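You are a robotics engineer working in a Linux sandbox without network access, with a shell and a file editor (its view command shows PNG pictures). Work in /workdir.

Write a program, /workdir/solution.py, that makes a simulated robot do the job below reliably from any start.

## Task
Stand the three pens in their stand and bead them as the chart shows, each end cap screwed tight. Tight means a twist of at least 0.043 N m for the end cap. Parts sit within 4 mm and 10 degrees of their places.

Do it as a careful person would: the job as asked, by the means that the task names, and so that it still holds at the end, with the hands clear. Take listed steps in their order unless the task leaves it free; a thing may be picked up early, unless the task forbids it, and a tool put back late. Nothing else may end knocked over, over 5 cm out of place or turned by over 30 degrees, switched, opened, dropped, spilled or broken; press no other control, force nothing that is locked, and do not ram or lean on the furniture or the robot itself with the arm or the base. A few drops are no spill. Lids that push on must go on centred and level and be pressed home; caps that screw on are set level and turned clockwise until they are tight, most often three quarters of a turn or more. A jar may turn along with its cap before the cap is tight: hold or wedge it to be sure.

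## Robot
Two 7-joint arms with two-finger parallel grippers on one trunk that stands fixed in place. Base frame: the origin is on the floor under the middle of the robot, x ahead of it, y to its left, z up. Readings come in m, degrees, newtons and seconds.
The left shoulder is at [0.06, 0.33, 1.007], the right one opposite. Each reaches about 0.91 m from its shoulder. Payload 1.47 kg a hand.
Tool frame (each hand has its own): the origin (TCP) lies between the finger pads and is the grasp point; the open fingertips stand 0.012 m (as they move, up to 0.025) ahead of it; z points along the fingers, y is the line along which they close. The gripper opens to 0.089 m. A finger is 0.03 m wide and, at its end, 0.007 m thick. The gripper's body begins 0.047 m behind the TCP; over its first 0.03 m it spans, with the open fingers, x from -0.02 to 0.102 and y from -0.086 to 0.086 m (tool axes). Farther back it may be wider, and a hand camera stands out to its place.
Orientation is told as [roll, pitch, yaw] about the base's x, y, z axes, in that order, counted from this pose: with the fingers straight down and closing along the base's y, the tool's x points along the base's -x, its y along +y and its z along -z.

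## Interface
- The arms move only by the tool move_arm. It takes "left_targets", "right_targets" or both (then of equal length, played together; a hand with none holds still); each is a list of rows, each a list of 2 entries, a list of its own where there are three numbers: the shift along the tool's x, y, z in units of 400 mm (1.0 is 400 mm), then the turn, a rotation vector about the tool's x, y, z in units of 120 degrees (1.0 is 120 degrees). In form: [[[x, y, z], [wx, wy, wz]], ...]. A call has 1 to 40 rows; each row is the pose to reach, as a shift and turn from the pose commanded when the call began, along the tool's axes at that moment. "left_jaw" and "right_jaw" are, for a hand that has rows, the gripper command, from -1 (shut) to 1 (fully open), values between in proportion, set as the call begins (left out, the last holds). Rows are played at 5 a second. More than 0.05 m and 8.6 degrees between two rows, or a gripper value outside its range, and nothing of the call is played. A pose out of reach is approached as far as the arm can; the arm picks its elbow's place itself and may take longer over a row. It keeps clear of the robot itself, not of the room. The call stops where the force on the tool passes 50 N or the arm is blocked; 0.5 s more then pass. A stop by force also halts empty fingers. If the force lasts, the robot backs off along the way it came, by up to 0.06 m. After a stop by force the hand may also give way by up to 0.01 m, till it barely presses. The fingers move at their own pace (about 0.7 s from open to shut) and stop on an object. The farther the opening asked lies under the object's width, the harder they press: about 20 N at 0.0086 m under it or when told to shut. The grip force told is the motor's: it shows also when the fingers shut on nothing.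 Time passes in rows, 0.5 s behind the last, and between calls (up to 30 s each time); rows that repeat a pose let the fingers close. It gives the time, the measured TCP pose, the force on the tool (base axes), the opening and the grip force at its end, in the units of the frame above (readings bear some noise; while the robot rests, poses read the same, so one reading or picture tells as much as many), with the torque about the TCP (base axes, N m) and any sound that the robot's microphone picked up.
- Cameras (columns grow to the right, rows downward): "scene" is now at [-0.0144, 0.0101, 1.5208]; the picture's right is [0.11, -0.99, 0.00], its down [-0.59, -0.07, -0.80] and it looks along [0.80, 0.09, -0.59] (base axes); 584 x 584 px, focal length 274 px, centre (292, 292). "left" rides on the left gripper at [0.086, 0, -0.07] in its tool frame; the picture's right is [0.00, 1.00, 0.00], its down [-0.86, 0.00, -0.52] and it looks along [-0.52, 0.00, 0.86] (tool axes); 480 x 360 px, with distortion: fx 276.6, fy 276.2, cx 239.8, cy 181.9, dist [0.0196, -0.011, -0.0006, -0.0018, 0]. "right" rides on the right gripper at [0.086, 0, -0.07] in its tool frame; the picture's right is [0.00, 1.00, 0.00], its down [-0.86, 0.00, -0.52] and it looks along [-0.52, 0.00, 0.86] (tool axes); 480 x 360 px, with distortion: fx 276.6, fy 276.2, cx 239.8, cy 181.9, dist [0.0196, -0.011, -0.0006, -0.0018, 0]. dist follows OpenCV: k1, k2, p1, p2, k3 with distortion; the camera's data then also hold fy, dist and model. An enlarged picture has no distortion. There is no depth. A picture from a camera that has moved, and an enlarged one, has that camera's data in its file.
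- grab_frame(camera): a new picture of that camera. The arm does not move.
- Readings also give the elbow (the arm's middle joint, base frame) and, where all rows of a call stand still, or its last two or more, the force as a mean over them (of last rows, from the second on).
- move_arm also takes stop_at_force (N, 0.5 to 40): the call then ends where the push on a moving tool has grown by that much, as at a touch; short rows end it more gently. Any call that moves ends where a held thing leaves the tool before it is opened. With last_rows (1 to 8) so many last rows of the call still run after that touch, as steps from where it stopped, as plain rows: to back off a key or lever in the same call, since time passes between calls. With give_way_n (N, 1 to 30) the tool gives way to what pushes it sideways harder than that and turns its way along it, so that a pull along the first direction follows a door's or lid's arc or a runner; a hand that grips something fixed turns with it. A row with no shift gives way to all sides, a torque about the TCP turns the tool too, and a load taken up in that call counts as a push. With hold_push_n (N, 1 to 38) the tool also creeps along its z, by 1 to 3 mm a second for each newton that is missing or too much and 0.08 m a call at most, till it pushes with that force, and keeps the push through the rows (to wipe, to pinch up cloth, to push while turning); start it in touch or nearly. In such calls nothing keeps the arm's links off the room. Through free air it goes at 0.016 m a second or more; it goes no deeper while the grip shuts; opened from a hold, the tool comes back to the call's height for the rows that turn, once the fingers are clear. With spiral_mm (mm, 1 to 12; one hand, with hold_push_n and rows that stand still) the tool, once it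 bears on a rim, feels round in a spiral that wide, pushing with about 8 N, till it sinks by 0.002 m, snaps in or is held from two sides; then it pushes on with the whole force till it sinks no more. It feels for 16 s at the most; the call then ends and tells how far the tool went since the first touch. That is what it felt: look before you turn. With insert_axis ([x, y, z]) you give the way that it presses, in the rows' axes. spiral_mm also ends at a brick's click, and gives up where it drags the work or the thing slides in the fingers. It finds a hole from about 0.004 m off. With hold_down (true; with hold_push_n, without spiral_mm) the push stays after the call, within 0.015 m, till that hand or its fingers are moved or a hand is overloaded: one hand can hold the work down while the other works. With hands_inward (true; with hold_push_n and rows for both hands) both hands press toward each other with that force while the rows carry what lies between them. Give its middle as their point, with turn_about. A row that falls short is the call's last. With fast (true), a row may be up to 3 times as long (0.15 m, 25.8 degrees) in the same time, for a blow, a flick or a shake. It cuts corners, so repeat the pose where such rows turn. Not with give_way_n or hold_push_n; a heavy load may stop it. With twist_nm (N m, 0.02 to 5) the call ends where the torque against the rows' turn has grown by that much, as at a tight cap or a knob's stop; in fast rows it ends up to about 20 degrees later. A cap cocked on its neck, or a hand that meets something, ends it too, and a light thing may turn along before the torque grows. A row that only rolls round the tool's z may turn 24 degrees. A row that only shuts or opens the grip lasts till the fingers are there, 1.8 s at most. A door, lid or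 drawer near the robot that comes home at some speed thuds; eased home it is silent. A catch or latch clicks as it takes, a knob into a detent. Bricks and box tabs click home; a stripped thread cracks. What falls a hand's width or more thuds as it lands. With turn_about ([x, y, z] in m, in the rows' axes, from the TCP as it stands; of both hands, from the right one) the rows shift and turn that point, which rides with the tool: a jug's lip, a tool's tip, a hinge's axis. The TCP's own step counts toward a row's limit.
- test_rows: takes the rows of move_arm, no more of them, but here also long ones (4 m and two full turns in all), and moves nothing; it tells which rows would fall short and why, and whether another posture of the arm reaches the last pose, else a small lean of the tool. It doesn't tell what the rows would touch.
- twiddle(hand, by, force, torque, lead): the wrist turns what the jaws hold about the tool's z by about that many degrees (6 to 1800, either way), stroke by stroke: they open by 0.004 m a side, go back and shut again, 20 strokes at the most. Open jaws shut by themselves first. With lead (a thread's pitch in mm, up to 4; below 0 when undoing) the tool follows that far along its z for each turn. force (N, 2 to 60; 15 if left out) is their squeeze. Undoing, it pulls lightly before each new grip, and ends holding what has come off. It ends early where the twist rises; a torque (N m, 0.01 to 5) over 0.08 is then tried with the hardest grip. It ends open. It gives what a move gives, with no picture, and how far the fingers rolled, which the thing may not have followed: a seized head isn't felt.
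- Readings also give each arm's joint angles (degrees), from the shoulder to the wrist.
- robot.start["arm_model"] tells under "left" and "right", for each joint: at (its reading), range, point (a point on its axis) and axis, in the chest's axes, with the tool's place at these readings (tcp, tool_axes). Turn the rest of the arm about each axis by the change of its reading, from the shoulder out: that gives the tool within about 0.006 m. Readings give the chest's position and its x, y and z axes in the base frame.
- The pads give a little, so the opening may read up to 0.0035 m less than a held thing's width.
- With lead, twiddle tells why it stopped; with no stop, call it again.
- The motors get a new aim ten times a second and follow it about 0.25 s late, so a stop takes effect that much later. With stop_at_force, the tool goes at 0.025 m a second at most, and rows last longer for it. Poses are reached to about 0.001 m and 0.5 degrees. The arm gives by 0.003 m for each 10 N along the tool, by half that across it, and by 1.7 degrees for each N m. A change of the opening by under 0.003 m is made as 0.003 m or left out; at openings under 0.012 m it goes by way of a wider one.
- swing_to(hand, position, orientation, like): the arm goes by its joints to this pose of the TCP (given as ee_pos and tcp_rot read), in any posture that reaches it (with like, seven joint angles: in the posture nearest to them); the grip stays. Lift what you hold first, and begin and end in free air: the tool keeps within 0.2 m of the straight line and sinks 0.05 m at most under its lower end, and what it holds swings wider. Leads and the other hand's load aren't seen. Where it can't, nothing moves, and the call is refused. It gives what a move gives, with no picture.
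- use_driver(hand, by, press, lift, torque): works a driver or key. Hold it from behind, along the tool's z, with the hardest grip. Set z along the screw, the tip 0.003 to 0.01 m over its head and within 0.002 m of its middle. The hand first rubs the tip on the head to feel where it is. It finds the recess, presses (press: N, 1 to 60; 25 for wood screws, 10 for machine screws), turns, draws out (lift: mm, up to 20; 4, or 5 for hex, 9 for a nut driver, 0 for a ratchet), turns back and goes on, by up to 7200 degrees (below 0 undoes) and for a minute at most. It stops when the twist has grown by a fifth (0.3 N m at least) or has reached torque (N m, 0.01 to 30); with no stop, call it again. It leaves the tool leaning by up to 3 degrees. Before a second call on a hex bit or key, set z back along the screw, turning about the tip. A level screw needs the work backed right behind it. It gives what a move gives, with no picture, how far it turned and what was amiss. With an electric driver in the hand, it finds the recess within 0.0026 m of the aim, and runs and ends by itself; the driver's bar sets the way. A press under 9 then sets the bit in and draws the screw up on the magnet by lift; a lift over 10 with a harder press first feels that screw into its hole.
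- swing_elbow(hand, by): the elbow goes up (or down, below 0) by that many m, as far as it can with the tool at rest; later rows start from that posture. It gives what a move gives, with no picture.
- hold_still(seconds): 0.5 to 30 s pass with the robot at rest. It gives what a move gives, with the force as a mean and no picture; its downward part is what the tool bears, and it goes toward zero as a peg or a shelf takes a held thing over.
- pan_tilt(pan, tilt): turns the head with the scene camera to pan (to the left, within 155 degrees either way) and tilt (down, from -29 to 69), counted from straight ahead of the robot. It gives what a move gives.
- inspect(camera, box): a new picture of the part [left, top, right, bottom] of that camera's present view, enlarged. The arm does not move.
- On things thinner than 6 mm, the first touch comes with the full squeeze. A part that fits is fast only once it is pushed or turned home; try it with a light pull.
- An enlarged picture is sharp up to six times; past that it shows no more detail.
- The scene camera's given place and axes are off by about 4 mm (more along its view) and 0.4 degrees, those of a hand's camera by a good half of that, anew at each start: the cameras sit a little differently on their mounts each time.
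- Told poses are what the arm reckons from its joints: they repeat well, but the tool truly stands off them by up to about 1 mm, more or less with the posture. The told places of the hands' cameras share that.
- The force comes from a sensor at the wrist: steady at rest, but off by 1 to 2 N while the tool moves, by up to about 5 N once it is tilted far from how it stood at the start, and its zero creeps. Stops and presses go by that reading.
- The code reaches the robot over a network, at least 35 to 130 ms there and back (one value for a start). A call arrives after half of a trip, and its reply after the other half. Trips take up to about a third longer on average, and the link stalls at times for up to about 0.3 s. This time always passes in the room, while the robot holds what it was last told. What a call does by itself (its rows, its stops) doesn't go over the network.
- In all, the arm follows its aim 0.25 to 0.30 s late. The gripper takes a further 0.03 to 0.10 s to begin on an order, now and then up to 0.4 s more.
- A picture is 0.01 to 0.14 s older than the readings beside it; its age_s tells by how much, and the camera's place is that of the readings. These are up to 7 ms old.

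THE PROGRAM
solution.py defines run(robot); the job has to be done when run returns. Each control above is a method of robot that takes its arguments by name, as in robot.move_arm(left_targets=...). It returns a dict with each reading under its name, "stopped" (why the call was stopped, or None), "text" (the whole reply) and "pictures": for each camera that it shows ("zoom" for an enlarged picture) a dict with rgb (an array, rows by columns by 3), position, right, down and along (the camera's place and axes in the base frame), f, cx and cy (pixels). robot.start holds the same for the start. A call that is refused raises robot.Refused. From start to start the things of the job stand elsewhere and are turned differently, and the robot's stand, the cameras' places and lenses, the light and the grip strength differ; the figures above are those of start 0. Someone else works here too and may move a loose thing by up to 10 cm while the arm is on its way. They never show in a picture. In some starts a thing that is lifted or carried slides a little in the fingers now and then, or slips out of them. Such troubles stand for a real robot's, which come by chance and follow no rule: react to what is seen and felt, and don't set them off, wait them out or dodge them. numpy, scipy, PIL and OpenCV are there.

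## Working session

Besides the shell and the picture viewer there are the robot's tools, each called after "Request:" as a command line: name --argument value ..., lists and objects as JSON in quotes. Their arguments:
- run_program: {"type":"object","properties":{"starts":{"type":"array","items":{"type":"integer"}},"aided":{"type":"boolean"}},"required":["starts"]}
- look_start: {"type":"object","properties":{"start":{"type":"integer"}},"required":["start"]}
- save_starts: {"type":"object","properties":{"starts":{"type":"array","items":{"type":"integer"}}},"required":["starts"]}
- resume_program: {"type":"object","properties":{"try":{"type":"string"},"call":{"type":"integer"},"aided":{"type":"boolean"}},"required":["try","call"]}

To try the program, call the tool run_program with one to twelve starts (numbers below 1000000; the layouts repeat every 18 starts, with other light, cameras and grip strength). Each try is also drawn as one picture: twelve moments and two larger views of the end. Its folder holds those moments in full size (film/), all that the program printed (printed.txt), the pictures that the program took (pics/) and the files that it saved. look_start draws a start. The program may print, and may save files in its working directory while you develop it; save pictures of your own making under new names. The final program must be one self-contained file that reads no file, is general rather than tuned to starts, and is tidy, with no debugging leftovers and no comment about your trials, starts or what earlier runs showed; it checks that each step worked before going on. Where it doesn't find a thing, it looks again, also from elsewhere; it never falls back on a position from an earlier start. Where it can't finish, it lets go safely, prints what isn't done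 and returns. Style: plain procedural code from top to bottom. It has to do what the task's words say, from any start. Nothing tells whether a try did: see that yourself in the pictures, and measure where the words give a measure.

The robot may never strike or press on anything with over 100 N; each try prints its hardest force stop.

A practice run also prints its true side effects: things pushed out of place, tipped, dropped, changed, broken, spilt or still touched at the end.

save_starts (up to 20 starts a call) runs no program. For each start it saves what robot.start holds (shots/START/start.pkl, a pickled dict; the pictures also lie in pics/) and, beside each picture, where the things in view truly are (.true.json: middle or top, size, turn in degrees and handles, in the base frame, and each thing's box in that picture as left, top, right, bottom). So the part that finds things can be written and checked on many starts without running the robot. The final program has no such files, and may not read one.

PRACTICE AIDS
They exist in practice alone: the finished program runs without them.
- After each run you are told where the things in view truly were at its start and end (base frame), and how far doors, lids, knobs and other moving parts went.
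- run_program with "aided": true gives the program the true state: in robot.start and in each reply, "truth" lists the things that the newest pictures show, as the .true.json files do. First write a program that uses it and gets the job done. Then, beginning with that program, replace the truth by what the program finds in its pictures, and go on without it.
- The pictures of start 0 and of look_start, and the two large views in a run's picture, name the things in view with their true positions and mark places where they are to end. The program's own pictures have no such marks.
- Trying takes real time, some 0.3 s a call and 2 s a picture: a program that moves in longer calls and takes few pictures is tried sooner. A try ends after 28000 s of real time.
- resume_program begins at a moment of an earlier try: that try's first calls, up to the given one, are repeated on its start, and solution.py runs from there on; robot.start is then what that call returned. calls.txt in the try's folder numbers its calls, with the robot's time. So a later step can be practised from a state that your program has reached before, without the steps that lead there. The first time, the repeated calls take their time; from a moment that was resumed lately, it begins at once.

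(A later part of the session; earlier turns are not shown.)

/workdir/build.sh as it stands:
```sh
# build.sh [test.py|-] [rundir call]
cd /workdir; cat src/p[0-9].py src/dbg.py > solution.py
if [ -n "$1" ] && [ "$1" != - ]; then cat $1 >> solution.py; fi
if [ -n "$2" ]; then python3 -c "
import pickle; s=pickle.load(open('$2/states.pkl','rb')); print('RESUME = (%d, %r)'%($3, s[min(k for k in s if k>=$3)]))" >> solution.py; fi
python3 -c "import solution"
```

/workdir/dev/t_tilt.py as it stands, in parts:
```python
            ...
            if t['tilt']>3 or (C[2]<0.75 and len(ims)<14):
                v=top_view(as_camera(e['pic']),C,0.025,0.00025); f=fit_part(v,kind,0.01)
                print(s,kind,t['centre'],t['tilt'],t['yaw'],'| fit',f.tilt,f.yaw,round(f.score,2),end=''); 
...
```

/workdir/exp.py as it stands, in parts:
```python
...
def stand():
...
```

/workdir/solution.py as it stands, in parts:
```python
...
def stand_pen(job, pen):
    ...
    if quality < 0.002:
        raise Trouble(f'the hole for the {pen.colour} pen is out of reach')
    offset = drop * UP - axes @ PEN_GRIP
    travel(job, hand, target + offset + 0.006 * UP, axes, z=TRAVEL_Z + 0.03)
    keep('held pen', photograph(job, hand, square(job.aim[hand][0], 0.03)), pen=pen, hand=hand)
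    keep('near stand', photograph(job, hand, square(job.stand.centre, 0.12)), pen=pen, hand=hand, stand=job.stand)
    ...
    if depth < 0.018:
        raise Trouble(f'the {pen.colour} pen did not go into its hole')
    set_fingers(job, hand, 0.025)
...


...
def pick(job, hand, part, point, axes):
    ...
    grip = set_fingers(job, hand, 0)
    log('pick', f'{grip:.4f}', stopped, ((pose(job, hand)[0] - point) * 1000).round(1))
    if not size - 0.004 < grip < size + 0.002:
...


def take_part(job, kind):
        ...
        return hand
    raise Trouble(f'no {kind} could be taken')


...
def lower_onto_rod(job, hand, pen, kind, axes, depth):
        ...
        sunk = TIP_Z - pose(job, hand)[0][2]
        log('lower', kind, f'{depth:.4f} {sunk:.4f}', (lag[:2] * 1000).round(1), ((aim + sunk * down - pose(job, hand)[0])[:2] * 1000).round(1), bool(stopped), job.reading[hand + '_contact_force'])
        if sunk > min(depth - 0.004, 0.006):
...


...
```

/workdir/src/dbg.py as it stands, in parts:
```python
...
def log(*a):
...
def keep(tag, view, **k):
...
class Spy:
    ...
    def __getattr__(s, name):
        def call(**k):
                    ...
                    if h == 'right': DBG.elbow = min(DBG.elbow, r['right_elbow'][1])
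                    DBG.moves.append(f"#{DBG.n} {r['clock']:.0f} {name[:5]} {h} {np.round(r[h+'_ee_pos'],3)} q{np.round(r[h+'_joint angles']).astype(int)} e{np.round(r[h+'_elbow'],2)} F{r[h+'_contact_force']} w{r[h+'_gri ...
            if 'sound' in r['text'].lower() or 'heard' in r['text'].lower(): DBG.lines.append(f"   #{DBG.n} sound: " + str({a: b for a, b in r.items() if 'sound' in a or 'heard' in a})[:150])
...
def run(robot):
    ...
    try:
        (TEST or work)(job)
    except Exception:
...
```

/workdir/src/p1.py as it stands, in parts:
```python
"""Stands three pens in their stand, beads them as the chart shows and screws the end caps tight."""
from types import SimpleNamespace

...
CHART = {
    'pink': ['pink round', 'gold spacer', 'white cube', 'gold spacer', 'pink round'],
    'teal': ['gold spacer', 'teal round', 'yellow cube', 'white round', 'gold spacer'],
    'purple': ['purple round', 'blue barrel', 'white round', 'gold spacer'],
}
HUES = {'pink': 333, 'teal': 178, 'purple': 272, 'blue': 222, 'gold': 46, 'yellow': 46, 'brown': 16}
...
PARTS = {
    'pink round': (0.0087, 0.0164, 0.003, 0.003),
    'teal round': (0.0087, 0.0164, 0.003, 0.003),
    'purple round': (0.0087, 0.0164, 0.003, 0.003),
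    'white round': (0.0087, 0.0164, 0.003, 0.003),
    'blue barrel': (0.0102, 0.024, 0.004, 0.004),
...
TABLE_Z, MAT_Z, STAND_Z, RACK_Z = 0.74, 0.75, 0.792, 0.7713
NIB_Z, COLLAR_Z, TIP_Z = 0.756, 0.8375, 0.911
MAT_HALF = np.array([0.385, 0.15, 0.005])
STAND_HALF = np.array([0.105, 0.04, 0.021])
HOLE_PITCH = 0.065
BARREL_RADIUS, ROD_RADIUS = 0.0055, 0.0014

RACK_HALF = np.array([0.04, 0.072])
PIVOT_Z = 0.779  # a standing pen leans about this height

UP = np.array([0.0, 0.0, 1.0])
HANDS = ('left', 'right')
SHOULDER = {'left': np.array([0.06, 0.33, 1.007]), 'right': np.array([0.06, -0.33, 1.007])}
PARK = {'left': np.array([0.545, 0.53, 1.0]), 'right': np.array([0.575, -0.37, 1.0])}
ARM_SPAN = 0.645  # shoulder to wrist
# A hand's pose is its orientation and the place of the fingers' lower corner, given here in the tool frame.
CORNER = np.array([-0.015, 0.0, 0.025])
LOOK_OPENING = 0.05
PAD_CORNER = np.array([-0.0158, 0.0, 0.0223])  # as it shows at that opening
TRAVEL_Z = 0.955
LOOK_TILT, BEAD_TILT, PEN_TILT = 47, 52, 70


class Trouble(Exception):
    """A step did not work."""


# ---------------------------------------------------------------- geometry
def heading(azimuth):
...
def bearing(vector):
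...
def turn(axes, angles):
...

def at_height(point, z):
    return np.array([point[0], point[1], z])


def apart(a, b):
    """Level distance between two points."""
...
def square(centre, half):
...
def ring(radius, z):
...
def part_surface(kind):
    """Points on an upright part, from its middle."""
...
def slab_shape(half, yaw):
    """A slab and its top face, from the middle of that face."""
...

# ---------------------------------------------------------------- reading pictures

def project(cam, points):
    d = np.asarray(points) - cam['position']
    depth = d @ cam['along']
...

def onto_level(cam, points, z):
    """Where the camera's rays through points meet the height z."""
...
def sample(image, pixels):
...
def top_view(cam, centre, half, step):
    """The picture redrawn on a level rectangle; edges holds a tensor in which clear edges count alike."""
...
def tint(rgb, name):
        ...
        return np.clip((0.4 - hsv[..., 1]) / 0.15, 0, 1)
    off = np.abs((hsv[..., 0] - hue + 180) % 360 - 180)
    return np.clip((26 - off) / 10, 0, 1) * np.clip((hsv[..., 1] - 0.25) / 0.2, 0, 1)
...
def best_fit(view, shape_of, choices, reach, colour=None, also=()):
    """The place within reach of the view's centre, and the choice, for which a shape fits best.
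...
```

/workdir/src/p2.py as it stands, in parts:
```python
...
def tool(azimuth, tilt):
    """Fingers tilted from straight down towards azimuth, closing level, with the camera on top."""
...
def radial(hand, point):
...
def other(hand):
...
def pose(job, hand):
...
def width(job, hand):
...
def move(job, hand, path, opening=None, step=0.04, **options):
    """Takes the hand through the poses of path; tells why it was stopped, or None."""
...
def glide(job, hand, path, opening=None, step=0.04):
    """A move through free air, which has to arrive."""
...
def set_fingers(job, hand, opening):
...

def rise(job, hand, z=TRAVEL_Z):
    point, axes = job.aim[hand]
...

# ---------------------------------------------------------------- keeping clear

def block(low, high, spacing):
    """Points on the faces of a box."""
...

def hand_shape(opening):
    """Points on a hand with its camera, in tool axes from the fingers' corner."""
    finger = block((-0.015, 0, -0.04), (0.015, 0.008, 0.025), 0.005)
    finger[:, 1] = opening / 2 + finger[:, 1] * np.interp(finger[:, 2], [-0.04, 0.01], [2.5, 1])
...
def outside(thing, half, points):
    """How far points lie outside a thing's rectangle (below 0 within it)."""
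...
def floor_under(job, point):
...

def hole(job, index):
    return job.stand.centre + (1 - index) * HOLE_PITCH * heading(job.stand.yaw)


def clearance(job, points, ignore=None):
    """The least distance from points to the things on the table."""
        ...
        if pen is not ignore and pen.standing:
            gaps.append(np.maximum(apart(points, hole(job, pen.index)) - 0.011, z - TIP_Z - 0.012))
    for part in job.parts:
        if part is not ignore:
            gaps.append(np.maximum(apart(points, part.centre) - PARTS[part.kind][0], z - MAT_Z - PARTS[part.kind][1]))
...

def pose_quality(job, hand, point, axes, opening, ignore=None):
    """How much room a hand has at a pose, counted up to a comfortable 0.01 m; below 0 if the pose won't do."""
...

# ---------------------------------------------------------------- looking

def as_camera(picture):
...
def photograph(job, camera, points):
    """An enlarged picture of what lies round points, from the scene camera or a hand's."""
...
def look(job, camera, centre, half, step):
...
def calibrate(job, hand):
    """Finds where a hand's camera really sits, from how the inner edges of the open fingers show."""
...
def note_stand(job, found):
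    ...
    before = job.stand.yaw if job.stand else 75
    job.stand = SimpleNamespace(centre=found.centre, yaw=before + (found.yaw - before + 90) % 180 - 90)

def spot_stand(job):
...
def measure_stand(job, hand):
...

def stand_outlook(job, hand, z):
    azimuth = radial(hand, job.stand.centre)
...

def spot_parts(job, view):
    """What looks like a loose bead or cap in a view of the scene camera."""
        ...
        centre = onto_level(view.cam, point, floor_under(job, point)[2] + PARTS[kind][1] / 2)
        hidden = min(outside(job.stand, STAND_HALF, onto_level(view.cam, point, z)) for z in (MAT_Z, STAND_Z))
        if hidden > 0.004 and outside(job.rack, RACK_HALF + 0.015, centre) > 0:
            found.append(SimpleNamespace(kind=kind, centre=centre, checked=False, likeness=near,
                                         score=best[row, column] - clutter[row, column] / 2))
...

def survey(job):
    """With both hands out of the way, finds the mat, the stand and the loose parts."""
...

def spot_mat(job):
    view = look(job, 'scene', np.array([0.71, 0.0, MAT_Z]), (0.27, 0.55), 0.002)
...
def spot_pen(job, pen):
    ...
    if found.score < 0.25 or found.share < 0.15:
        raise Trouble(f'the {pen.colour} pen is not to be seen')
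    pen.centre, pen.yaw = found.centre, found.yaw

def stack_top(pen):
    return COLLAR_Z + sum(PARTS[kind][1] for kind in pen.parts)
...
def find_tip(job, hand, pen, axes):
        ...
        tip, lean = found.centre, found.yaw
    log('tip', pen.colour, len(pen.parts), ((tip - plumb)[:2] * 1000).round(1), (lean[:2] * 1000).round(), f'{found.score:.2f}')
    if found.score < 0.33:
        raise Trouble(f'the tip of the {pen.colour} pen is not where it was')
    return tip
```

View /workdir/pics/m.png

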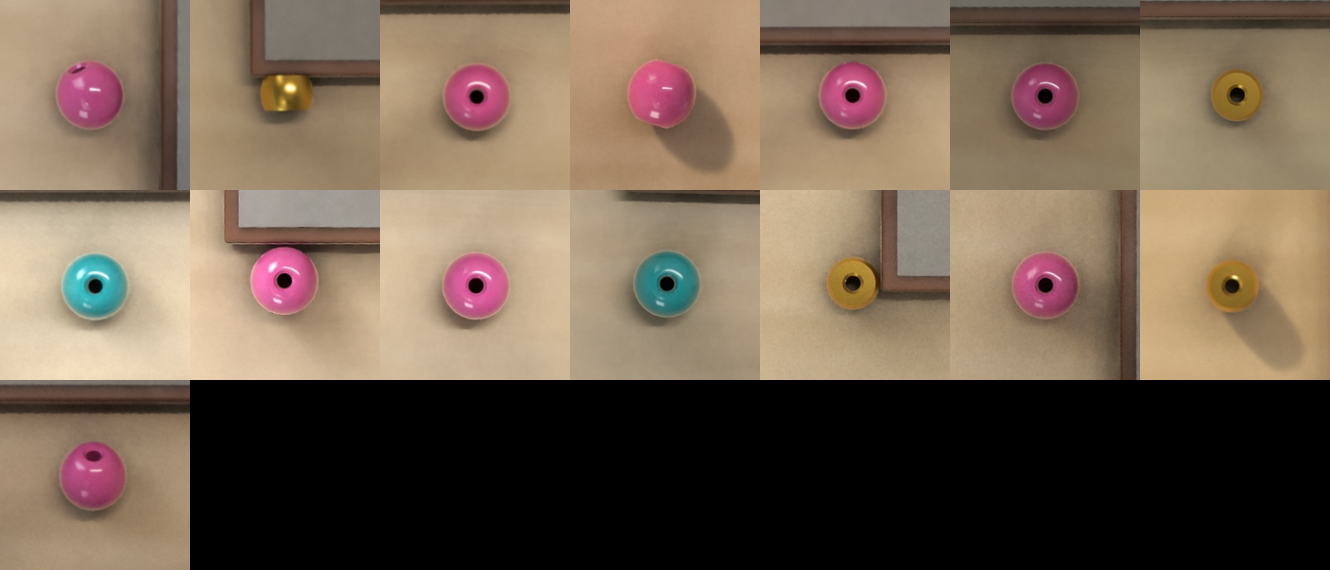

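```bash
cd /workdir; cp -r src src_old; python3 - <<'E'
import re
p=open('src/p1.py').read()
a=p.index("RACK_HALF = "); b=p.index("class Trouble")
p=p[:a].rstrip('\n')+'''
RACK_HALF = np.array([0.04, 0.072])
PIVOT_Z = 0.779  # a standing pen leans about this height
CAP_SINK = 0.0034  # how far a loose cap slips over the rod
TIGHT = 0.043  # N m

UP = np.array([0.0, 0.0, 1.0])
HANDS = ('left', 'right')
SHOULDER = {'left': np.array([0.06, 0.33, 1.007]), 'right': np.array([0.06, -0.33, 1.007])}
PARK = {'left': np.array([0.545, 0.53, 1.0]), 'right': np.array([0.575, -0.37, 1.0])}
ARM_SPAN = 0.645  # shoulder to wrist
# A hand's pose is its orientation and the place of the fingers' lower corner, given here in the tool frame.
CORNER = np.array([-0.015, 0.0, 0.025])
LOOK_OPENING, PEN_OPENING = 0.05, 0.025
PAD_CORNER = np.array([-0.0158, 0.0, 0.0223])  # as it shows at LOOK_OPENING
TRAVEL_Z, HOLD_Z = 1.0, 0.797
LOOK_TILT, BEAD_TILT, CAP_TILT, PEN_TILT = 47, 52, 40, 70


'''+p[b:]
p=p.replace('''def at_height(point, z):''','''def wrap(angle, period=360):
    return (angle + period / 2) % period - period / 2


def at_height(point, z):''')
p=p.replace("np.abs((hsv[..., 0] - hue + 180) % 360 - 180)","np.abs(wrap(hsv[..., 0] - hue))")
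open('src/p1.py','w').write(p)

q=open('src/p2.py').read()
a=q.index("def rise("); b=q.index("# ---------------------------------------------------------------- keeping clear")
q=q[:a]+'''def wrist_at(hand, point, axes):
    """Where the wrist is at a pose: up the tool's axis, and beside it towards the robot and downwards."""
    aside = heading(radial(hand, point)) + UP
    aside -= axes[:, 2] * (aside @ axes[:, 2])
    return point - axes @ (CORNER + 0.247 * UP) - 0.076 * aside / np.linalg.norm(aside)


def spare_reach(hand, point, axes):
    return ARM_SPAN - np.linalg.norm(wrist_at(hand, point, axes) - SHOULDER[hand])


def way_up(hand, point, axes, z=TRAVEL_Z):
    """Poses straight above a pose up to the height z, drawn in as far as the arm's reach asks."""
    tops = [at_height(point, height) for height in np.linspace(point[2], max(z, point[2]), 6)[1:]]
    return [(top + 1.2 * min(spare_reach(hand, top, axes) - 0.005, 0) * heading(radial(hand, top)), axes)
            for top in tops]


def rise(job, hand, z=TRAVEL_Z):
    if job.aim[hand][0][2] < z - 0.005:
        glide(job, hand, way_up(hand, *job.aim[hand], z), step=0.049)


def travel(job, hand, point, axes, opening=None, z=TRAVEL_Z):
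    """Goes up, across by the joints into the posture with the elbow up, and down to a pose."""
    rise(job, hand, z)
    path = way_up(hand, point, axes, z)[::-1] + [(point, axes)]
    like = [radial(hand, point) * (-1 if hand == 'left' else 1), 30, 0, 100, 0, 10, 0]
    angles = Rotation.from_matrix(axes @ np.diag([-1, 1, -1])).as_euler('xyz', degrees=True)
    job.reading = job.robot.swing_to(hand=hand, position=(path[0][0] - axes @ CORNER).tolist(),
                                     orientation=angles.tolist(), like=like)
    job.aim[hand] = pose(job, hand) if job.reading['stopped'] else path[0]
    if job.reading['stopped']:
        raise Trouble(f'the {hand} arm was stopped in a swing')
    if point[2] < z or opening:
        glide(job, hand, path[1:], opening, step=0.049)


def park(job, hand):
    if np.linalg.norm(job.aim[hand][0] - PARK[hand]) > 0.001:
        travel(job, hand, PARK[hand], tool(radial(hand, PARK[hand]), LOOK_TILT))


def let_go(job, hand):
    """Opens the fingers a little and draws them back along themselves."""
    job.held.pop(hand, None)
    point, axes = job.aim[hand]
    set_fingers(job, hand, width(job, hand) + 0.012)
    glide(job, hand, [(point - 0.045 * axes[:, 2], axes)], step=0.025)


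'''+q[b:]
q=q.replace('''def hole(job, index):
    return job.stand.centre + (1 - index) * HOLE_PITCH * heading(job.stand.yaw)
''','''def hole(stand, pen, z=STAND_Z):
    return at_height(stand.centre + (1 - pen.index) * HOLE_PITCH * heading(stand.yaw), z)
''')
q=q.replace("apart(points, hole(job, pen.index))","apart(points, hole(job.stand, pen))")
a=q.index("def pose_quality("); b=q.index("# ---------------------------------------------------------------- looking")
q=q[:a]+'''def room(job, hand, point, axes, opening, ignore=None):
    """How much room a hand has at a pose, counted up to a comfortable 0.01 m; below 0 if the pose won't do."""
    wrist = wrist_at(hand, point, axes)
    if spare_reach(hand, point, axes) < 0 or wrist[1] < job.mat.centre[1] - MAT_HALF[0] - 0.12:
        return -1
    points = point + hand_shape(opening) @ axes.T
    gaps = [0.01, clearance(job, points, ignore), wrist[2] - 0.06 - MAT_Z]
    if point[2] < MAT_Z - 0.001:
        gaps.append(np.maximum(outside(job.mat, MAT_HALF, points), points[:, 2] - MAT_Z).min())
    return min(gaps)


def best_axes(job, hand, point, tilt, opening, ignore=None):
    """The room and the orientation of the best pose at point; facing straight out from the shoulder is liked."""
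    ahead = radial(hand, point)
    rated = [(room(job, hand, point, tool(ahead + off, tilt), opening, ignore), off) for off in range(-90, 91, 5)]
    gap, off = max(rated, key=lambda option: option[0] - 0.00005 * abs(option[1]))
    return gap, tool(ahead + off, tilt)


'''+q[b:]
q=q.replace("def hand_shape(opening):","@lru_cache\ndef hand_shape(opening):")
q=q.replace("finger = block((-0.015, 0, -0.04), (0.015, 0.008, 0.025), 0.005)","finger = block((-0.015, 0, -0.04), (0.015, 0.008, 0.025), 0.003)")
q=q.replace("yaw=before + (found.yaw - before + 90) % 180 - 90)","yaw=before + wrap(found.yaw - before, 180))")
a=q.index("def stand_outlook("); b=q.index("def spot_parts(")
q=q[:a]+'''def visit_stand(job, hand, opening=None, z=TRAVEL_Z):
    """Brings a hand before the stand and measures it from there."""
    park(job, other(hand))
    azimuth = radial(hand, job.stand.centre)
    travel(job, hand, at_height(job.stand.centre, z) - 0.13 * heading(azimuth), tool(azimuth, LOOK_TILT), opening, z)
    if not job.shifts[hand]:
        calibrate(job, hand)
    measure_stand(job, hand)


'''+q[b:]
q=q.replace("            found.append(SimpleNamespace(kind=kind, centre=centre, checked=False, likeness=near,","            found.append(SimpleNamespace(kind=kind, centre=centre, checked=False, likeness=near,")
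q=q.replace('''        hidden = min(outside(job.stand, STAND_HALF, onto_level(view.cam, point, z)) for z in (MAT_Z, STAND_Z))
        if hidden > 0.004 and outside(job.rack, RACK_HALF + 0.015, centre) > 0:
''','''        ray = np.array([onto_level(view.cam, point, z) for z in np.arange(MAT_Z, TIP_Z, 0.005)])
        if clearance(job, ray, parts=False) > 0.004 and outside(job.rack, RACK_HALF + 0.015, centre) > 0:
''')
q=q.replace("def clearance(job, points, ignore=None):","def clearance(job, points, ignore=None, parts=True):").replace("    for part in job.parts:\n        if part is not ignore:","    for part in job.parts:\n        if parts and part is not ignore:")
a=q.index("def survey("); b=q.index("def spot_mat(")
q=q[:a]+'''def note_parts(job, found):
    for part in sorted(found, key=lambda part: -part.score):
        if all(apart(part.centre, known.centre) > 0.014 for known in job.parts):
            job.parts.append(part)
    log('parts', *[f'{p.kind} {(p.centre[:2] * 1000).round()} {p.score:.2f};' for p in job.parts])


def survey(job):
    """With both hands out of the way, finds the mat, the stand and the loose parts."""
    for hand in HANDS:
        park(job, hand)
    spot_mat(job)
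    spot_stand(job)
    job.parts, found = [], []
    for along in (-0.375, -0.125, 0.125, 0.375):
        centre = job.mat.centre + along * heading(job.mat.yaw) + [-0.03, 0, 0.007]
        parts = spot_parts(job, look(job, 'scene', centre, (0.2, 0.16), 0.0008))
        found += [part for part in parts if abs(part.centre[1] - centre[1]) < 0.14
                  and outside(job.mat, MAT_HALF, part.centre) < (0.12 if part.centre[0] < 0.75 else 0)]
    note_parts(job, found)


def search(job):
    """Looks for loose parts from above with the hands' cameras, which also see behind things."""
    for hand, along in (('left', 0.36), ('left', 0.12), ('right', -0.12), ('right', -0.36)):
        park(job, other(hand))
        centre = job.mat.centre + along * heading(job.mat.yaw) + [0.1, 0, 0.007]
        travel(job, hand, at_height(centre, TRAVEL_Z) - [0.06, 0, 0], tool(radial(hand, centre), LOOK_TILT), 0.085)
        for ahead in (0, -0.22):
            parts = spot_parts(job, look(job, hand, centre + [ahead, 0, 0], 0.15, 0.0008))
            note_parts(job, [part for part in parts if part.centre[0] < job.mat.centre[0] + 0.17])


'''+q[b:]
a=q.index("def stack_top(")
q=q[:a]+'''def stack_top(parts):
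    """The height of the top of the parts on a pen."""
    return COLLAR_Z + sum(PARTS[kind][1] for kind in parts) + (0.003 if 'end cap' in parts else 0)


def rod_shape(pen, lean):
    """The free end of a pen's rod, from its tip, and the top part if little of the rod shows.

    The tip is off plumb by lean.
    """
    free = TIP_Z - stack_top(pen.parts)
    bodies = [np.vstack([ring(ROD_RADIUS, -0.002), ring(ROD_RADIUS, -min(free, 0.05))])] if free > 0 else []
    if free < 0.012:
        bodies.append(part_surface(pen.parts[-1]) - (free + PARTS[pen.parts[-1]][1] / 2) * UP)
    return [body + body[:, 2:] * lean / (TIP_Z - PIVOT_Z) for body in bodies]


def peer(job, hand, pen, axes, side):
    """A picture of a standing pen from in front and from one side."""
    plumb = hole(job.stand, pen, TIP_Z)
    point = plumb + turn('z', bearing(axes[:, 2])) @ [-0.06, 0.04 * side, 0.04]
    start, start_axes = job.aim[hand]
    glide(job, hand, [(at_height(start, max(start[2], point[2])), start_axes), (point, axes)])
    return photograph(job, hand, square(plumb - 0.01 * UP, 0.03))


def find_tip(job, hand, pen, axes):
    """Measures where the tip of a standing pen's rod is: where its lines in two pictures cross."""
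    cams = [peer(job, hand, pen, axes, side) for side in (1, -1)]
    tip = plumb = hole(job.stand, pen, TIP_Z)
    for cam in cams:
        keep('tip', cam, pen=pen, plumb=plumb, hand=hand)
    lean = np.zeros(3)
    for step, reach, spread in ((0.0004, 0.015, 0.003), (0.0002, 0.003, 0.001)):
        first, second = (top_view(cam, tip, 0.024 + reach, step) for cam in cams)
        leans = [lean + spread * np.array([x, y, 0]) for x in (-1, 0, 1) for y in (-1, 0, 1)]
        found = best_fit(first, lambda lean: rod_shape(pen, lean), leans, reach, also=[second])
        tip, lean = found.centre, found.yaw
    log('tip', pen.colour, len(pen.parts), ((tip - plumb)[:2] * 1000).round(1), f'{found.score:.2f}')
    if found.score < 0.3:
        raise Trouble(f'the tip of the {pen.colour} pen is not where it was')
    return tip


def shows_on_top(job, hand, pen, axes, parts):
    """Whether the last of parts is to be seen on a pen, at the height that they give it."""
    kind = parts[-1]
    middle = hole(job.stand, pen, stack_top(parts) - PARTS[kind][1] / 2)
    view = top_view(peer(job, hand, pen, axes, 0), middle, 0.026, 0.0003)
    keep('stack', view, pen=pen, parts=parts, hand=hand)
    surface = part_surface(kind)
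    found = best_fit(view, lambda yaw: [surface @ turn('z', yaw).T], range(0, 90, 5 if 'cube' in kind else 90),
                     0.008, kind)
    log('top', kind, found)
    return found.score > 0.42
'''
open('src/p2.py','w').write(q)
p=open('src/p1.py').read().replace("from types import","from functools import lru_cache\nfrom types import")
open('src/p1.py','w').write(p)
E
cat > src/p3.py <<'E'


# ---------------------------------------------------------------- picking up and putting down

def pick(job, hand, name, size, point, axes):
    """Takes a thing of a width from the pose above, with the fingers' corner at point, and lifts it."""
    stopped = move(job, hand, [(point, axes)], stop_at_force=6)
    grip = set_fingers(job, hand, 0)
    log('pick', name, f'{grip:.4f}', stopped, ((pose(job, hand)[0] - point) * 1000).round(1))
    if not size - 0.004 < grip < size + 0.002:
        raise Trouble(f'the fingers missed the {name}')
    job.held[hand] = SimpleNamespace(point=point, axes=axes)
    glide(job, hand, [(point + 0.03 * UP, axes)], step=0.015)


def put_down(job, hand, point, axes):
    travel(job, hand, point + 0.012 * UP, axes, z=TRAVEL_Z + 0.03)
    move(job, hand, [(point, axes)], step=0.003, stop_at_force=3)
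    let_go(job, hand)


# ---------------------------------------------------------------- pens

PEN_GRIP = np.array([0.015, 0.0, -0.004])  # where a pen lies between the fingers, from their corner
GRIP_TO_COLLAR = 0.034


def take_pen(job, hand, pen):
    """Picks a lying pen up by its barrel."""
    park(job, other(hand))
    azimuth = radial(hand, pen.centre)
    travel(job, hand, pen.centre + 0.07 * UP - 0.04 * heading(azimuth), tool(azimuth, LOOK_TILT), LOOK_OPENING)
    found = best_fit(look(job, hand, pen.centre, 0.11, 0.0005), lying_pen_shape,
                     pen.yaw + np.arange(-8, 8.1, 1), 0.02, pen.colour)
    log('pen', pen.colour, found)
    if found.score < 0.25 or found.share < 0.15:
        raise Trouble(f'the {pen.colour} pen is not where it was')
    rod = heading(found.yaw)
    roll = 12 * np.sign(np.cross(UP, rod) @ heading(azimuth))
    axes = Rotation.from_rotvec(roll * rod, degrees=True).as_matrix() @ tool(found.yaw, PEN_TILT - 90)
    point = found.centre - GRIP_TO_COLLAR * rod - axes @ PEN_GRIP
    glide(job, hand, [(point + 0.06 * UP - 0.02 * heading(azimuth), axes), (point + 0.02 * UP, axes)], 0.022)
    pick(job, hand, f'{pen.colour} pen', 2 * BARREL_RADIUS, point, axes)


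def stand_pen(job, pen):
    hand = min(HANDS, key=lambda hand: apart(pen.centre, SHOULDER[hand]))
    take_pen(job, hand, pen)
    rise(job, hand)
    visit_stand(job, hand, z=TRAVEL_Z + 0.03)
    gap, axes = best_axes(job, hand, hole(job.stand, pen, HOLD_Z), PEN_TILT, PEN_OPENING)
    if gap < 0.002:
        raise Trouble(f'the hole for the {pen.colour} pen is out of reach')
    home = at_height(hole(job.stand, pen) - axes @ PEN_GRIP, STAND_Z)
    glide(job, hand, [(at_height(home, TRAVEL_Z), axes), (at_height(home, TRAVEL_Z), axes), (home + 0.038 * UP, axes)])
    keep('held pen', photograph(job, hand, square(job.aim[hand][0], 0.03)), pen=pen, hand=hand)
    stopped = move(job, hand, [(home + 0.003 * UP, axes)], stop_at_force=5) or \
        move(job, hand, [(home - 0.004 * UP, axes)], step=0.0015, stop_at_force=4)
    height = pose(job, hand)[0][2] - STAND_Z
    log('insert', f'{gap:.3f} {height:.4f}', bool(stopped), job.reading[hand + '_contact_force'])
    if not stopped or height > 0.012:
        raise Trouble(f'the {pen.colour} pen did not go into its hole')
    glide(job, hand, [(home + 0.004 * UP, axes)])
    pen.standing = True
    let_go(job, hand)


def hold_pen(job, hand, pen):
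    """Grips a standing pen by its barrel, just above the stand; gives the hand's orientation."""
    visit_stand(job, hand)
    gap, axes = best_axes(job, hand, hole(job.stand, pen, HOLD_Z), PEN_TILT, PEN_OPENING, pen)
    if gap < 0.002:
        raise Trouble(f'the {hand} hand has no room to hold the {pen.colour} pen')
    point = hole(job.stand, pen, HOLD_Z) + 0.004 * heading(bearing(axes[:, 2]))
    travel(job, hand, point - 0.045 * axes[:, 2], axes, PEN_OPENING)
    stopped = move(job, hand, [(point, axes)], stop_at_force=6)
    grip = set_fingers(job, hand, 0)
    log('hold', hand, f'{gap:.4f} {grip:.4f}', round(bearing(axes[:, 2])), stopped)
    if stopped or not 0.007 < grip < 0.013:
        raise Trouble(f'the {hand} hand did not get hold of the {pen.colour} pen')
    return axes


# ---------------------------------------------------------------- loose parts

def family(kind):
    return HUES.get(kind.split()[0])


def fit_part(view, kind, reach):
    """Fits a part's outline, upright or lying; tilt and yaw tell the way of its axis."""
    lying = range(0, 360 if kind == 'end cap' else 180, 10)
    choices = [(0, yaw) for yaw in range(0, 90, 3)] if 'cube' in kind else [(0, 0)] + [(90, yaw) for yaw in lying]
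    surface = part_surface(kind)
    found = best_fit(view, lambda angles: [surface @ turn('yz', angles).T], choices, reach, kind)
    found.kind, (found.tilt, found.yaw) = kind, found.yaw
    return found


def find_bore(view, found):
    """Sets the tilt and yaw of a round bead or a cube by where its dark bore shows; if it doesn't, it lies."""
    half = PARTS[found.kind][1] / 2
    rings = np.array([ring(0.0017, half - 0.0008), ring(0.0045, half - 0.0008)])
    light = view.cam['rgb'].max(2)
    darkness = {}
    for angles in [(0, found.yaw)] + [(tilt, yaw) for tilt in range(20, 71, 5) for yaw in range(0, 360, 8)]:
        bore, around = sample(light, project(view.cam, found.centre + rings @ turn('yz', angles).T))
        darkness[angles] = bore.mean() / np.percentile(around, 25)
        if 'cube' in found.kind:
            break
    angles = min(darkness, key=darkness.get)
    log('bore', f'{darkness[angles]:.2f}', angles)
    found.tilt, found.yaw = angles if darkness[angles] < 0.8 else (90, found.yaw + 90 * np.random.randint(2) * ('cube' in found.kind))


def measure_rim(job, hand, place):
    """Corrects the mat's place by how its rim runs near a place."""
    view = look(job, hand, at_height(place, MAT_Z), 0.045, 0.0007)
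    inner = slab_shape(MAT_HALF - 0.004, job.mat.yaw)[:1]
    shape = [body + job.mat.centre - view.centre for body in slab_shape(MAT_HALF, job.mat.yaw) + inner]
    shift = best_fit(view, lambda _: shape, [0], 0.008).centre - view.centre
    keep('rim', view, hand=hand, mat=job.mat, shift=shift)
    log('rim', (shift * 1000).round(1))
    job.mat.centre = job.mat.centre + shift


def examine(job, hand, part):
    """Looks at a loose part from straight above: what it is, where, and how it lies. Tells if it is there."""
    park(job, other(hand))
    job.parts = [known for known in job.parts if known is not part]
    for height in (0.05, 0.1, 0.2):
        point = floor_under(job, part.centre) + height * UP
        gap, axes = best_axes(job, hand, point, LOOK_TILT, LOOK_OPENING)
        if gap > 0.005:
            break
    else:
        return False
    travel(job, hand, point, axes, LOOK_OPENING)
    if len(job.shifts[hand]) < 3:
        calibrate(job, hand)
    if abs(outside(job.mat, MAT_HALF, part.centre) - 0.01) < 0.025:
        measure_rim(job, hand, part.centre)
    view = look(job, hand, floor_under(job, part.centre) + PARTS[part.kind][1] / 2 * UP, 0.034, 0.00025)
    keep('examine', view, hand=hand, kind=part.kind)
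    found = max((fit_part(view, kind, 0.018) for kind in PARTS if family(kind) == family(part.kind)),
                key=lambda found: found.score)
    log('examine', hand, part.kind, found, ((found.centre - part.centre)[:2] * 1000).round(1))
    if found.score < 0.45:
        return False
    if 'round' in found.kind or 'cube' in found.kind:
        find_bore(view, found)
    radius, height = PARTS[found.kind][:2]
    middle = floor_under(job, found.centre)[2] + (radius if found.tilt else height / 2)
    part.centre = onto_level(view.cam, found.centre, middle)
    part.kind, part.tilt, part.yaw, part.checked = found.kind, found.tilt, found.yaw, True
    job.parts.append(part)
    return True


def opening_for(kind):
    return 2 * PARTS[kind][0] + 0.01


def grasps(job, hand, part, tilts):
    """The workable ways to grip a part, each with its margin: the lesser of the room and the hold."""
    if 'cube' in part.kind or part.tilt and 'round' not in part.kind:
        azimuths = part.yaw + np.arange(0, 360, 90 if 'cube' in part.kind else 180)
    else:
        azimuths = range(0, 360, 10)
    found = []
    for azimuth, tilt, setback in product(azimuths, tilts, (0, 0.0015, 0.003, 0.005, 0.008)):
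        axes, off = tool(azimuth, tilt), abs(wrap(azimuth - radial(hand, part.centre)))
        point = floor_under(job, part.centre) - setback * heading(azimuth) + 0.03 * max(-axes[2, 0], 0) * UP
        grip = axes.T @ (part.centre - point)
        hold = min(grip[0], -grip[2], 0.0025)
        if hold > 0.001 and (off < 95 or abs(tilt) < 20):
            gap = room(job, hand, point, axes, opening_for(part.kind), part)
            if gap > 0.0005:
                merit = min(gap, hold) + 0.1 * gap - 0.000005 * off - 0.01 * setback
                found.append(SimpleNamespace(point=point, axes=axes, tilt=tilt, grip=grip, merit=merit))
    return found


def grasp_part(job, hand, part, grasp):
    above = grasp.point + 0.015 * UP
    if np.trace(grasp.axes.T @ job.aim[hand][1]) > 2.4:
        glide(job, hand, [(at_height(above, job.aim[hand][0][2]), grasp.axes), (above, grasp.axes)],
              opening_for(part.kind))
    else:
        travel(job, hand, above, grasp.axes, opening_for(part.kind))
    job.parts = [known for known in job.parts if known is not part]
    pick(job, hand, part.kind, 2 * PARTS[part.kind][0], grasp.point, grasp.axes)
    job.held[hand].grip = grasp.grip


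def relay(job, hand, part):
    """Moves a part to a free spot on the mat that both hands reach, and turns it upright as far as it can."""
    way = turn('yz', [part.tilt, part.yaw]) @ UP
    options = []
    for grasp, tilt in product(grasps(job, hand, part, (-15, 0, 15, 30, 45, 60)), range(-15, 61, 5)):
        upward = (tool(0, tilt) @ grasp.axes.T @ way)[2]
        askew = np.degrees(np.arccos(np.clip(upward if part.kind == 'end cap' else abs(upward), -1, 1)))
        options.append((grasp.merit - 0.00004 * askew, grasp, tilt, askew))
    if not options:
        raise Trouble(f'the {hand} hand has no room to take the {part.kind}')
    _, grasp, tilt, askew = max(options, key=lambda option: option[0])
    spots = []
    for x, y in product((-0.11, -0.08, -0.05), np.arange(-0.24, 0.25, 0.02)):
        spot = np.array([job.mat.centre[0] + x, y, MAT_Z])
        axes = tool(radial(hand, spot), tilt)
        height = max(PARTS[part.kind][1] / 2 - (axes @ grasp.grip)[2], -0.03 * axes[2, 0], 0)
        point = at_height(spot - axes @ grasp.grip, MAT_Z + height)
        if spare_reach(hand, point, axes) > 0.015 and room(job, hand, point, axes, 0.035, part) > 0.005:
            spots.append((min(clearance(job, spot[None], part), 0.05) - 0.03 * apart(spot, part.centre), spot, point, axes))
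    if not spots:
        raise Trouble(f'there is no free spot for the {part.kind}')
    _, spot, point, axes = max(spots, key=lambda option: option[0])
    log('relay', f'{grasp.merit:.4f}', round(bearing(grasp.axes[:, 0] - grasp.axes[:, 2] * 0)), grasp.tilt, tilt, round(askew), (grasp.grip * 1000).round(1), spot.round(3))
    grasp_part(job, hand, part, grasp)
    put_down(job, hand, point, axes)
    part.centre = spot + PARTS[part.kind][1] / 2 * UP
    job.parts.append(part)


def likeliest(job, kind):
    """The loose part that is most likely to be of a kind, or None."""
    options = [part for part in job.parts if part.kind == kind or family(part.kind) == family(kind) and not part.checked]
    return max(options, default=None, key=lambda part: part.checked + part.score
               + 3 * (part.likeness[kind] - max(part.likeness.values())))


def take_part(job, kind, tilt, hands):
    """Picks up an upright part of a kind with one of hands; gives that hand."""
    searched = False
    for _ in range(20):
        part = likeliest(job, kind)
        if part is None and not searched:
            search(job)
            searched = True
            continue
        if part is None:
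            break
        hand = max(HANDS, key=lambda hand: 0.02 * (hand in hands) - 0.01 * apart(part.centre, SHOULDER[hand])
                   + best_axes(job, hand, at_height(part.centre, MAT_Z), tilt, opening_for(kind), part)[0])
        if examine(job, hand, part) and part.kind == kind:
            direct = grasps(job, hand, part, [tilt]) if hand in hands and not part.tilt else []
            if direct:
                grasp = max(direct, key=lambda grasp: grasp.merit)
                log('grasp', f'{grasp.merit:.4f}', round(bearing(grasp.axes[:, 2]) - radial(hand, grasp.point)), (grasp.grip * 1000).round(1))
                grasp_part(job, hand, part, grasp)
                return hand
            relay(job, hand, part)
    raise Trouble(f'no {kind} could be taken')


# ---------------------------------------------------------------- threading and capping

def held_foot(job, hand, kind):
    """Measures where the foot of the held part is, from the fingers' corner, in tool axes."""
    point, axes = pose(job, hand)
    height = PARTS[kind][1]
    view = look(job, hand, point + axes @ job.held[hand].grip, 0.018, 0.00015)
    keep('held', view, hand=hand, kind=kind)
    body = part_surface(kind) @ turn('z', bearing(axes[:, 2])).T
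    bore = [] if kind == 'end cap' else [ring(0.0022, height / 2 - 0.0008), ring(0.003, height / 2)]
    found = best_fit(view, lambda _: [body] + bore, [0], 0.006)
    log('held', f'{found.score:.2f}', ((found.centre - view.centre) @ turn('z', bearing(axes[:, 2])) * 1000).round(1)[:2])
    return axes.T @ (found.centre - height / 2 * UP - point)


def lower_onto_rod(job, hand, pen, kind, axes, depth, enough):
    """Lowers the held part over a rod's tip, by depth at the most and at least by enough; gives the tip."""
    for attempt in range(6):
        tip = find_tip(job, hand, pen, axes)
        aim = tip - axes @ held_foot(job, hand, kind) + (attempt > 1) * 0.001 * heading(90 * attempt)
        glide(job, hand, [(aim + 0.03 * UP, axes), (aim + 0.03 * UP, axes), (aim + 0.004 * UP, axes)], step=0.02)
        lag = at_height(aim - pose(job, hand)[0], 0)
        down = (hole(job.stand, pen, PIVOT_Z) - tip) / (TIP_Z - PIVOT_Z)
        path = [(aim + lag + way * down, axes) for way in (-0.003, depth)]
        stopped = move(job, hand, path, step=0.0012 if kind == 'end cap' else 0.004, stop_at_force=4)
        sunk = aim[2] - pose(job, hand)[0][2]
        log('lower', kind, f'{depth:.4f} {sunk:.4f}', (lag[:2] * 1000).round(1), bool(stopped), job.reading[hand + '_contact_force'])
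        if width(job, hand) < PARTS[kind][0]:
            break
        if sunk > enough:
            return tip
    raise Trouble(f'the {kind} did not go onto the {pen.colour} pen')


def thread(job, pen, kind):
    hand = take_part(job, kind, BEAD_TILT, HANDS)
    visit_stand(job, hand)
    plumb = hole(job.stand, pen, TIP_Z)
    gap, axes = best_axes(job, hand, plumb - 0.02 * UP, BEAD_TILT, opening_for(kind), pen)
    depth = max(depth for depth in np.linspace(0.01, TIP_Z - stack_top(pen.parts) - 0.002, 12)
                if depth == 0.01 or room(job, hand, plumb - depth * UP, axes, opening_for(kind), pen) > 0.004)
    lower_onto_rod(job, hand, pen, kind, axes, depth, 0.006)
    let_go(job, hand)
    if not shows_on_top(job, hand, pen, axes, pen.parts + [kind]):
        raise Trouble(f'the {kind} is not on the {pen.colour} pen')
    pen.parts.append(kind)


def stroke_range(job, hand, pen, holder_axes):
    """The azimuths that a hand can take round a pen's cap beside the hand that holds the pen."""
    top = hole(job.stand, pen, TIP_Z)
    side = 1 if hand == 'right' else -1
    azimuths = radial(hand, top) + np.arange(-40, 41, 2.5)
    return [azimuth for azimuth in azimuths if spare_reach(hand, top, tool(azimuth, CAP_TILT)) > 0.008
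            and side * (azimuth - bearing(holder_axes[:, 2])) > 20]


def twist(job, hand, centre):
    """The torque on a hand about the upright through centre, counter-clockwise."""
    lever = np.array(job.reading[hand + '_ee_pos']) - centre
    return job.reading[hand + '_moment'][2] + np.cross(lever, job.reading[hand + '_contact_force'])[2]


def screw(job, hand, pen, centre, azimuths):
    """Turns a cap clockwise stroke by stroke till it is tight."""
    start, end = (centre, tool(max(azimuths), CAP_TILT)), (centre, tool(min(azimuths), CAP_TILT))
    for stroke in range(int(2000 / np.ptp(azimuths))):
        glide(job, hand, [job.aim[hand], start], opening_for('end cap'))
        idle = twist(job, hand, centre)
        glide(job, hand, [start, end], 0)
        torque = twist(job, hand, centre) - idle
        log('stroke', stroke, round(stroke * np.ptp(azimuths)), f'{idle:.4f} {torque:.4f} {width(job, hand):.4f}', job.reading[hand + '_contact_force'], job.reading[hand + '_moment'], job.reading[other(hand) + '_contact_force'], job.reading[other(hand) + '_moment'], f'{twist(job, other(hand), centre):.4f}')
        if not 0.009 < width(job, hand) < 0.015:
            pen.parts.pop()
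            raise Trouble(f'the end cap came off the {pen.colour} pen')
        if torque > 1.3 * TIGHT:
            return
    raise Trouble(f'the end cap of the {pen.colour} pen does not get tight')


def cap_pen(job, pen):
    hand = max(HANDS, key=lambda hand: capping_reach(job.stand, pen, hand))
    if 'end cap' not in pen.parts:
        take_part(job, 'end cap', CAP_TILT, [hand])
    azimuths = stroke_range(job, hand, pen, hold_pen(job, other(hand), pen))
    axes = tool(max(azimuths) if hand == 'right' else min(azimuths), CAP_TILT)
    log('cap', hand, min(azimuths), max(azimuths))
    travel(job, hand, hole(job.stand, pen, TRAVEL_Z + 0.02) - 0.06 * heading(bearing(axes[:, 2])), axes)
    if 'end cap' in pen.parts:
        tip = find_tip(job, hand, pen, axes)
        glide(job, hand, [(tip + 0.03 * UP, axes), (tip - CAP_SINK * UP, axes)], opening_for('end cap'), step=0.01)
    else:
        tip = lower_onto_rod(job, hand, pen, 'end cap', axes, CAP_SINK + 0.003, CAP_SINK - 0.0015)
        pen.parts.append('end cap')
        del job.held[hand]
    screw(job, hand, pen, tip - (CAP_SINK + 0.001) * UP, azimuths)
    pen.tight = True
    set_fingers(job, hand, opening_for('end cap'))
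    glide(job, hand, [(tip + 0.04 * UP, job.aim[hand][1]), (tip + 0.04 * UP, axes)])
    pen.tight = shows_on_top(job, hand, pen, axes, pen.parts)
    park(job, hand)
    let_go(job, other(hand))
    if not pen.tight:
        raise Trouble(f'the end cap does not sit on the {pen.colour} pen')


# ---------------------------------------------------------------- shifting the stand

def capping_reach(stand, pen, hand):
    """The reach that the arms have to spare when hand caps a pen and the other one holds it."""
    holder, top = other(hand), hole(stand, pen, TIP_Z)
    across = wrap(stand.yaw + 90 - radial(holder, top), 180)
    azimuth = radial(holder, top) + across - np.clip(across, -30, 30)
    return min(spare_reach(holder, at_height(top, HOLD_Z), tool(azimuth, PEN_TILT)),
               spare_reach(holder, top, tool(radial(holder, top), BEAD_TILT)),
               spare_reach(hand, top, tool(radial(hand, top) + 25, CAP_TILT)))


def out_of_reach(job, stand):
    """By how much the arms would fall short of the pens in a stand."""
    return sum(max(0.008 - max(capping_reach(stand, pen, hand) for hand in HANDS), 0) for pen in job.pens)


def out_of_place(job, stand):
    """By how much a stand would be too far from where it was found."""
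    return max(apart(stand.centre, job.home.centre) - 0.025, 0) + 0.002 * max(abs(stand.yaw - job.home.yaw) - 15, 0)


def dragged(stand, pen, shift):
    """Where the stand goes when it is dragged by a pen."""
    arm = hole(stand, pen) - stand.centre
    spin = np.degrees(np.cross(arm, shift)[2] / (arm @ arm + 0.11 ** 2))
    return SimpleNamespace(centre=stand.centre + arm + shift - turn('z', spin) @ arm, yaw=stand.yaw + spin)


def crowding(job, stand):
    """How far a stand would run into the things round it or off the mat."""
    corners = stand.centre + square(0, STAND_HALF) @ turn('z', stand.yaw).T
    things = np.array([part.centre for part in job.parts] + [job.rack.centre])
    margins = np.r_[[0.012] * len(job.parts), 0.09]
    return np.maximum(margins - outside(stand, STAND_HALF, things), 0).sum() + \
        np.maximum(outside(job.mat, MAT_HALF, corners), 0).sum()


def shift_stand(job, fault):
    """Drags the stand by its pens, a little at a time, as long as that lessens a fault of its place."""
    for _ in range(8):
        if not fault(job, job.stand):
            return
        options = [(fault(job, job.stand) + 0.3 * crowding(job, job.stand) - 0.002, None, None, None)]
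        for pen, hand in product([pen for pen in job.pens if pen.standing], HANDS):
            point = hole(job.stand, pen, HOLD_Z)
            gap, axes = best_axes(job, hand, point, PEN_TILT, PEN_OPENING, pen)
            for length, azimuth in product((0.015, 0.03, 0.045, 0.06), range(0, 360, 20)):
                shift = length * heading(azimuth)
                if gap > 0.003 and spare_reach(hand, point + shift, axes) > 0.005:
                    after = dragged(job.stand, pen, shift)
                    cost = fault(job, after) + 0.3 * crowding(job, after) + 0.02 * length
                    options.append((cost + 0.01 * apart(point, SHOULDER[hand]) - 0.008, pen, hand, shift))
        _, pen, hand, shift = min(options, key=lambda option: option[0])
        if pen is None:
            return
        log('drag', f'{fault(job, job.stand):.4f}', pen.colour, hand, shift.round(3))
        axes = hold_pen(job, hand, pen)
        move(job, hand, [(job.aim[hand][0] + 1.1 * shift, axes)], stop_at_force=15)
        job.stand = dragged(job.stand, pen, shift)
        let_go(job, hand)
        visit_stand(job, hand)


# ---------------------------------------------------------------- the job

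def begin(robot):
    job = SimpleNamespace(robot=robot, reading=robot.start, aim={}, mount={}, held={}, stand=None, home=None,
                          shift={camera: np.zeros(3) for camera in HANDS + ('scene',)},
                          shifts={hand: [] for hand in HANDS})
    job.pens = [SimpleNamespace(colour=colour, index=index, standing=False, parts=[], tight=False)
                for index, colour in enumerate(CHART)]
    for hand in HANDS:
        point, axes = job.aim[hand] = pose(job, hand)
        cam = as_camera(robot.start['pictures'][hand])
        job.mount[hand] = {**cam, **{key: axes.T @ cam[key] for key in ('right', 'down', 'along')},
                           'position': axes.T @ (cam['position'] - point)}
    return job


def take_stock(job):
    for hand in HANDS:
        park(job, hand)
    job.reading = job.robot.pan_tilt(pan=0, tilt=46)
    job.scene_cam = as_camera(job.robot.grab_frame(camera='scene')['pictures']['scene'])
    spot_mat(job)
    spot_stand(job)
    for hand in HANDS[::-1]:
        visit_stand(job, hand, LOOK_OPENING)
    measured = job.stand
    park(job, hand)
    spot_stand(job)
    job.shift['scene'] = measured.centre - job.stand.centre
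    log('shifts', *[(s * 1000).round(1) for s in job.shift.values()])
    for pen in job.pens:
        spot_pen(job, pen)
    yaw = job.pens[0].yaw
    job.rack = SimpleNamespace(centre=np.mean([pen.centre for pen in job.pens], 0) - 0.034 * heading(yaw), yaw=yaw)
    survey(job)
    job.home = job.stand


def clear_hands(job):
    """Puts back what the hands carry, lets go of all else and parks them."""
    for hand in sorted(HANDS, key=lambda hand: -job.aim[hand][0][2]):
        if hand in job.held and width(job, hand) > 0.005:
            put_down(job, hand, job.held[hand].point, job.held[hand].axes)
        elif job.aim[hand][0][2] < TIP_Z + 0.02:
            let_go(job, hand)
        job.held.pop(hand, None)
        park(job, hand)


def next_pen(job):
    """Of the lying pens whose holes are within reach, the one for the farthest hole."""
    def rank(pen):
        hand = min(HANDS, key=lambda hand: apart(pen.centre, SHOULDER[hand]))
        point = hole(job.stand, pen, HOLD_Z)
        distance = apart(point, SHOULDER[hand])
        return distance if best_axes(job, hand, point, PEN_TILT, PEN_OPENING)[0] > 0.003 else -distance
    return max((pen for pen in job.pens if not pen.standing), key=rank)


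def work(job):
    """Does whatever is left of the job."""
    if job.home is None:
        take_stock(job)
    while not all(pen.standing for pen in job.pens):
        shift_stand(job, out_of_reach)
        stand_pen(job, next_pen(job))
    for pen in job.pens:
        shift_stand(job, out_of_reach)
        for kind in CHART[pen.colour][len(pen.parts):]:
            thread(job, pen, kind)
        if not pen.tight:
            cap_pen(job, pen)
    shift_stand(job, out_of_place)
    clear_hands(job)


def main(job):
    for attempt in range(4):
        try:
            if attempt:
                clear_hands(job)
                survey(job)
                for pen in job.pens:
                    if not pen.standing:
                        spot_pen(job, pen)
            return work(job)
        except (Trouble, job.robot.Refused) as trouble:
            print(f"{job.reading['clock']:.0f} s:", trouble)
            log('TROUBLE', trouble)
E
sed -i 's/^from functools import lru_cache/from functools import lru_cache\nfrom itertools import product/' src/p1.py
sed -i 's/(TEST or work)(job)/(TEST or main)(job)/; s/    print(.elbow., DBG.elbow)/    print("done", [(len(p.parts), p.tight) for p in job.pens])/' src/dbg.py
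sh build.sh; python3 -m pyflakes solution.py 2>/dev/null | head; sed -i 's/v=top_view(as_camera/v=top_view(as_camera/; s/if kind!=.end cap.: find_bore/if "round" in kind or "cube" in kind: find_bore/' dev/t_tilt.py; python3 dev/t_tilt.py
```

```text
10 pink round [0.624, 0.441, 0.748] 67 -15.0 | fit 0 0 0.63    bore 0.77 (70, 24) -> 70 24
4 gold spacer [0.566, 0.401, 0.747] 90 -89.0 | fit 90 0 0.67 -> 90 0
4 pink round [0.546, 0.16, 0.748] 0 -62.0 | fit 90 50 0.67    bore 0.39 (0, 50) -> 0 50
9 pink round [0.576, 0.363, 0.748] 90 72.0 | fit 90 160 0.62    bore 0.96 (65, 264) -> 90 160
20 pink round [0.549, 0.148, 0.748] 0 101.0 | fit 90 60 0.67    bore 0.27 (0, 60) -> 0 60
21 pink round [0.544, 0.269, 0.748] 0 -19.0 | fit 90 40 0.69    bore 0.34 (0, 40) -> 0 40
21 gold spacer [0.543, 0.383, 0.744] 0 -163.0 | fit 0 0 0.73 -> 0 0
24 teal round [0.537, 0.139, 0.748] 0 18.0 | fit 90 80 0.7    bore 0.45 (0, 80) -> 0 80
26 pink round [0.553, 0.356, 0.748] 0 143.0 | fit 0 0 0.71    bore 0.32 (0, 0) -> 0 0
29 pink round [0.545, 0.308, 0.748] 0 178.0 | fit 90 70 0.68    bore 0.25 (0, 70) -> 0 70
29 teal round [0.555, 0.361, 0.748] 180 -68.0 | fit 90 40 0.72    bore 0.30 (0, 40) -> 0 40
30 gold spacer [0.565, 0.429, 0.744] 0 13.0 | fit 0 0 0.7 -> 0 0
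30 pink round [0.641, 0.442, 0.748] 0 -80.0 | fit 90 40 0.66    bore 0.27 (0, 40) -> 0 40
31 gold spacer [0.638, 0.451, 0.744] 0 -62.0 | fit 0 0 0.72 -> 0 0
33 pink round [0.543, 0.168, 0.749] 137 -62.0 | fit 90 50 0.63    bore 0.59 (45, 0) -> 45 0
```

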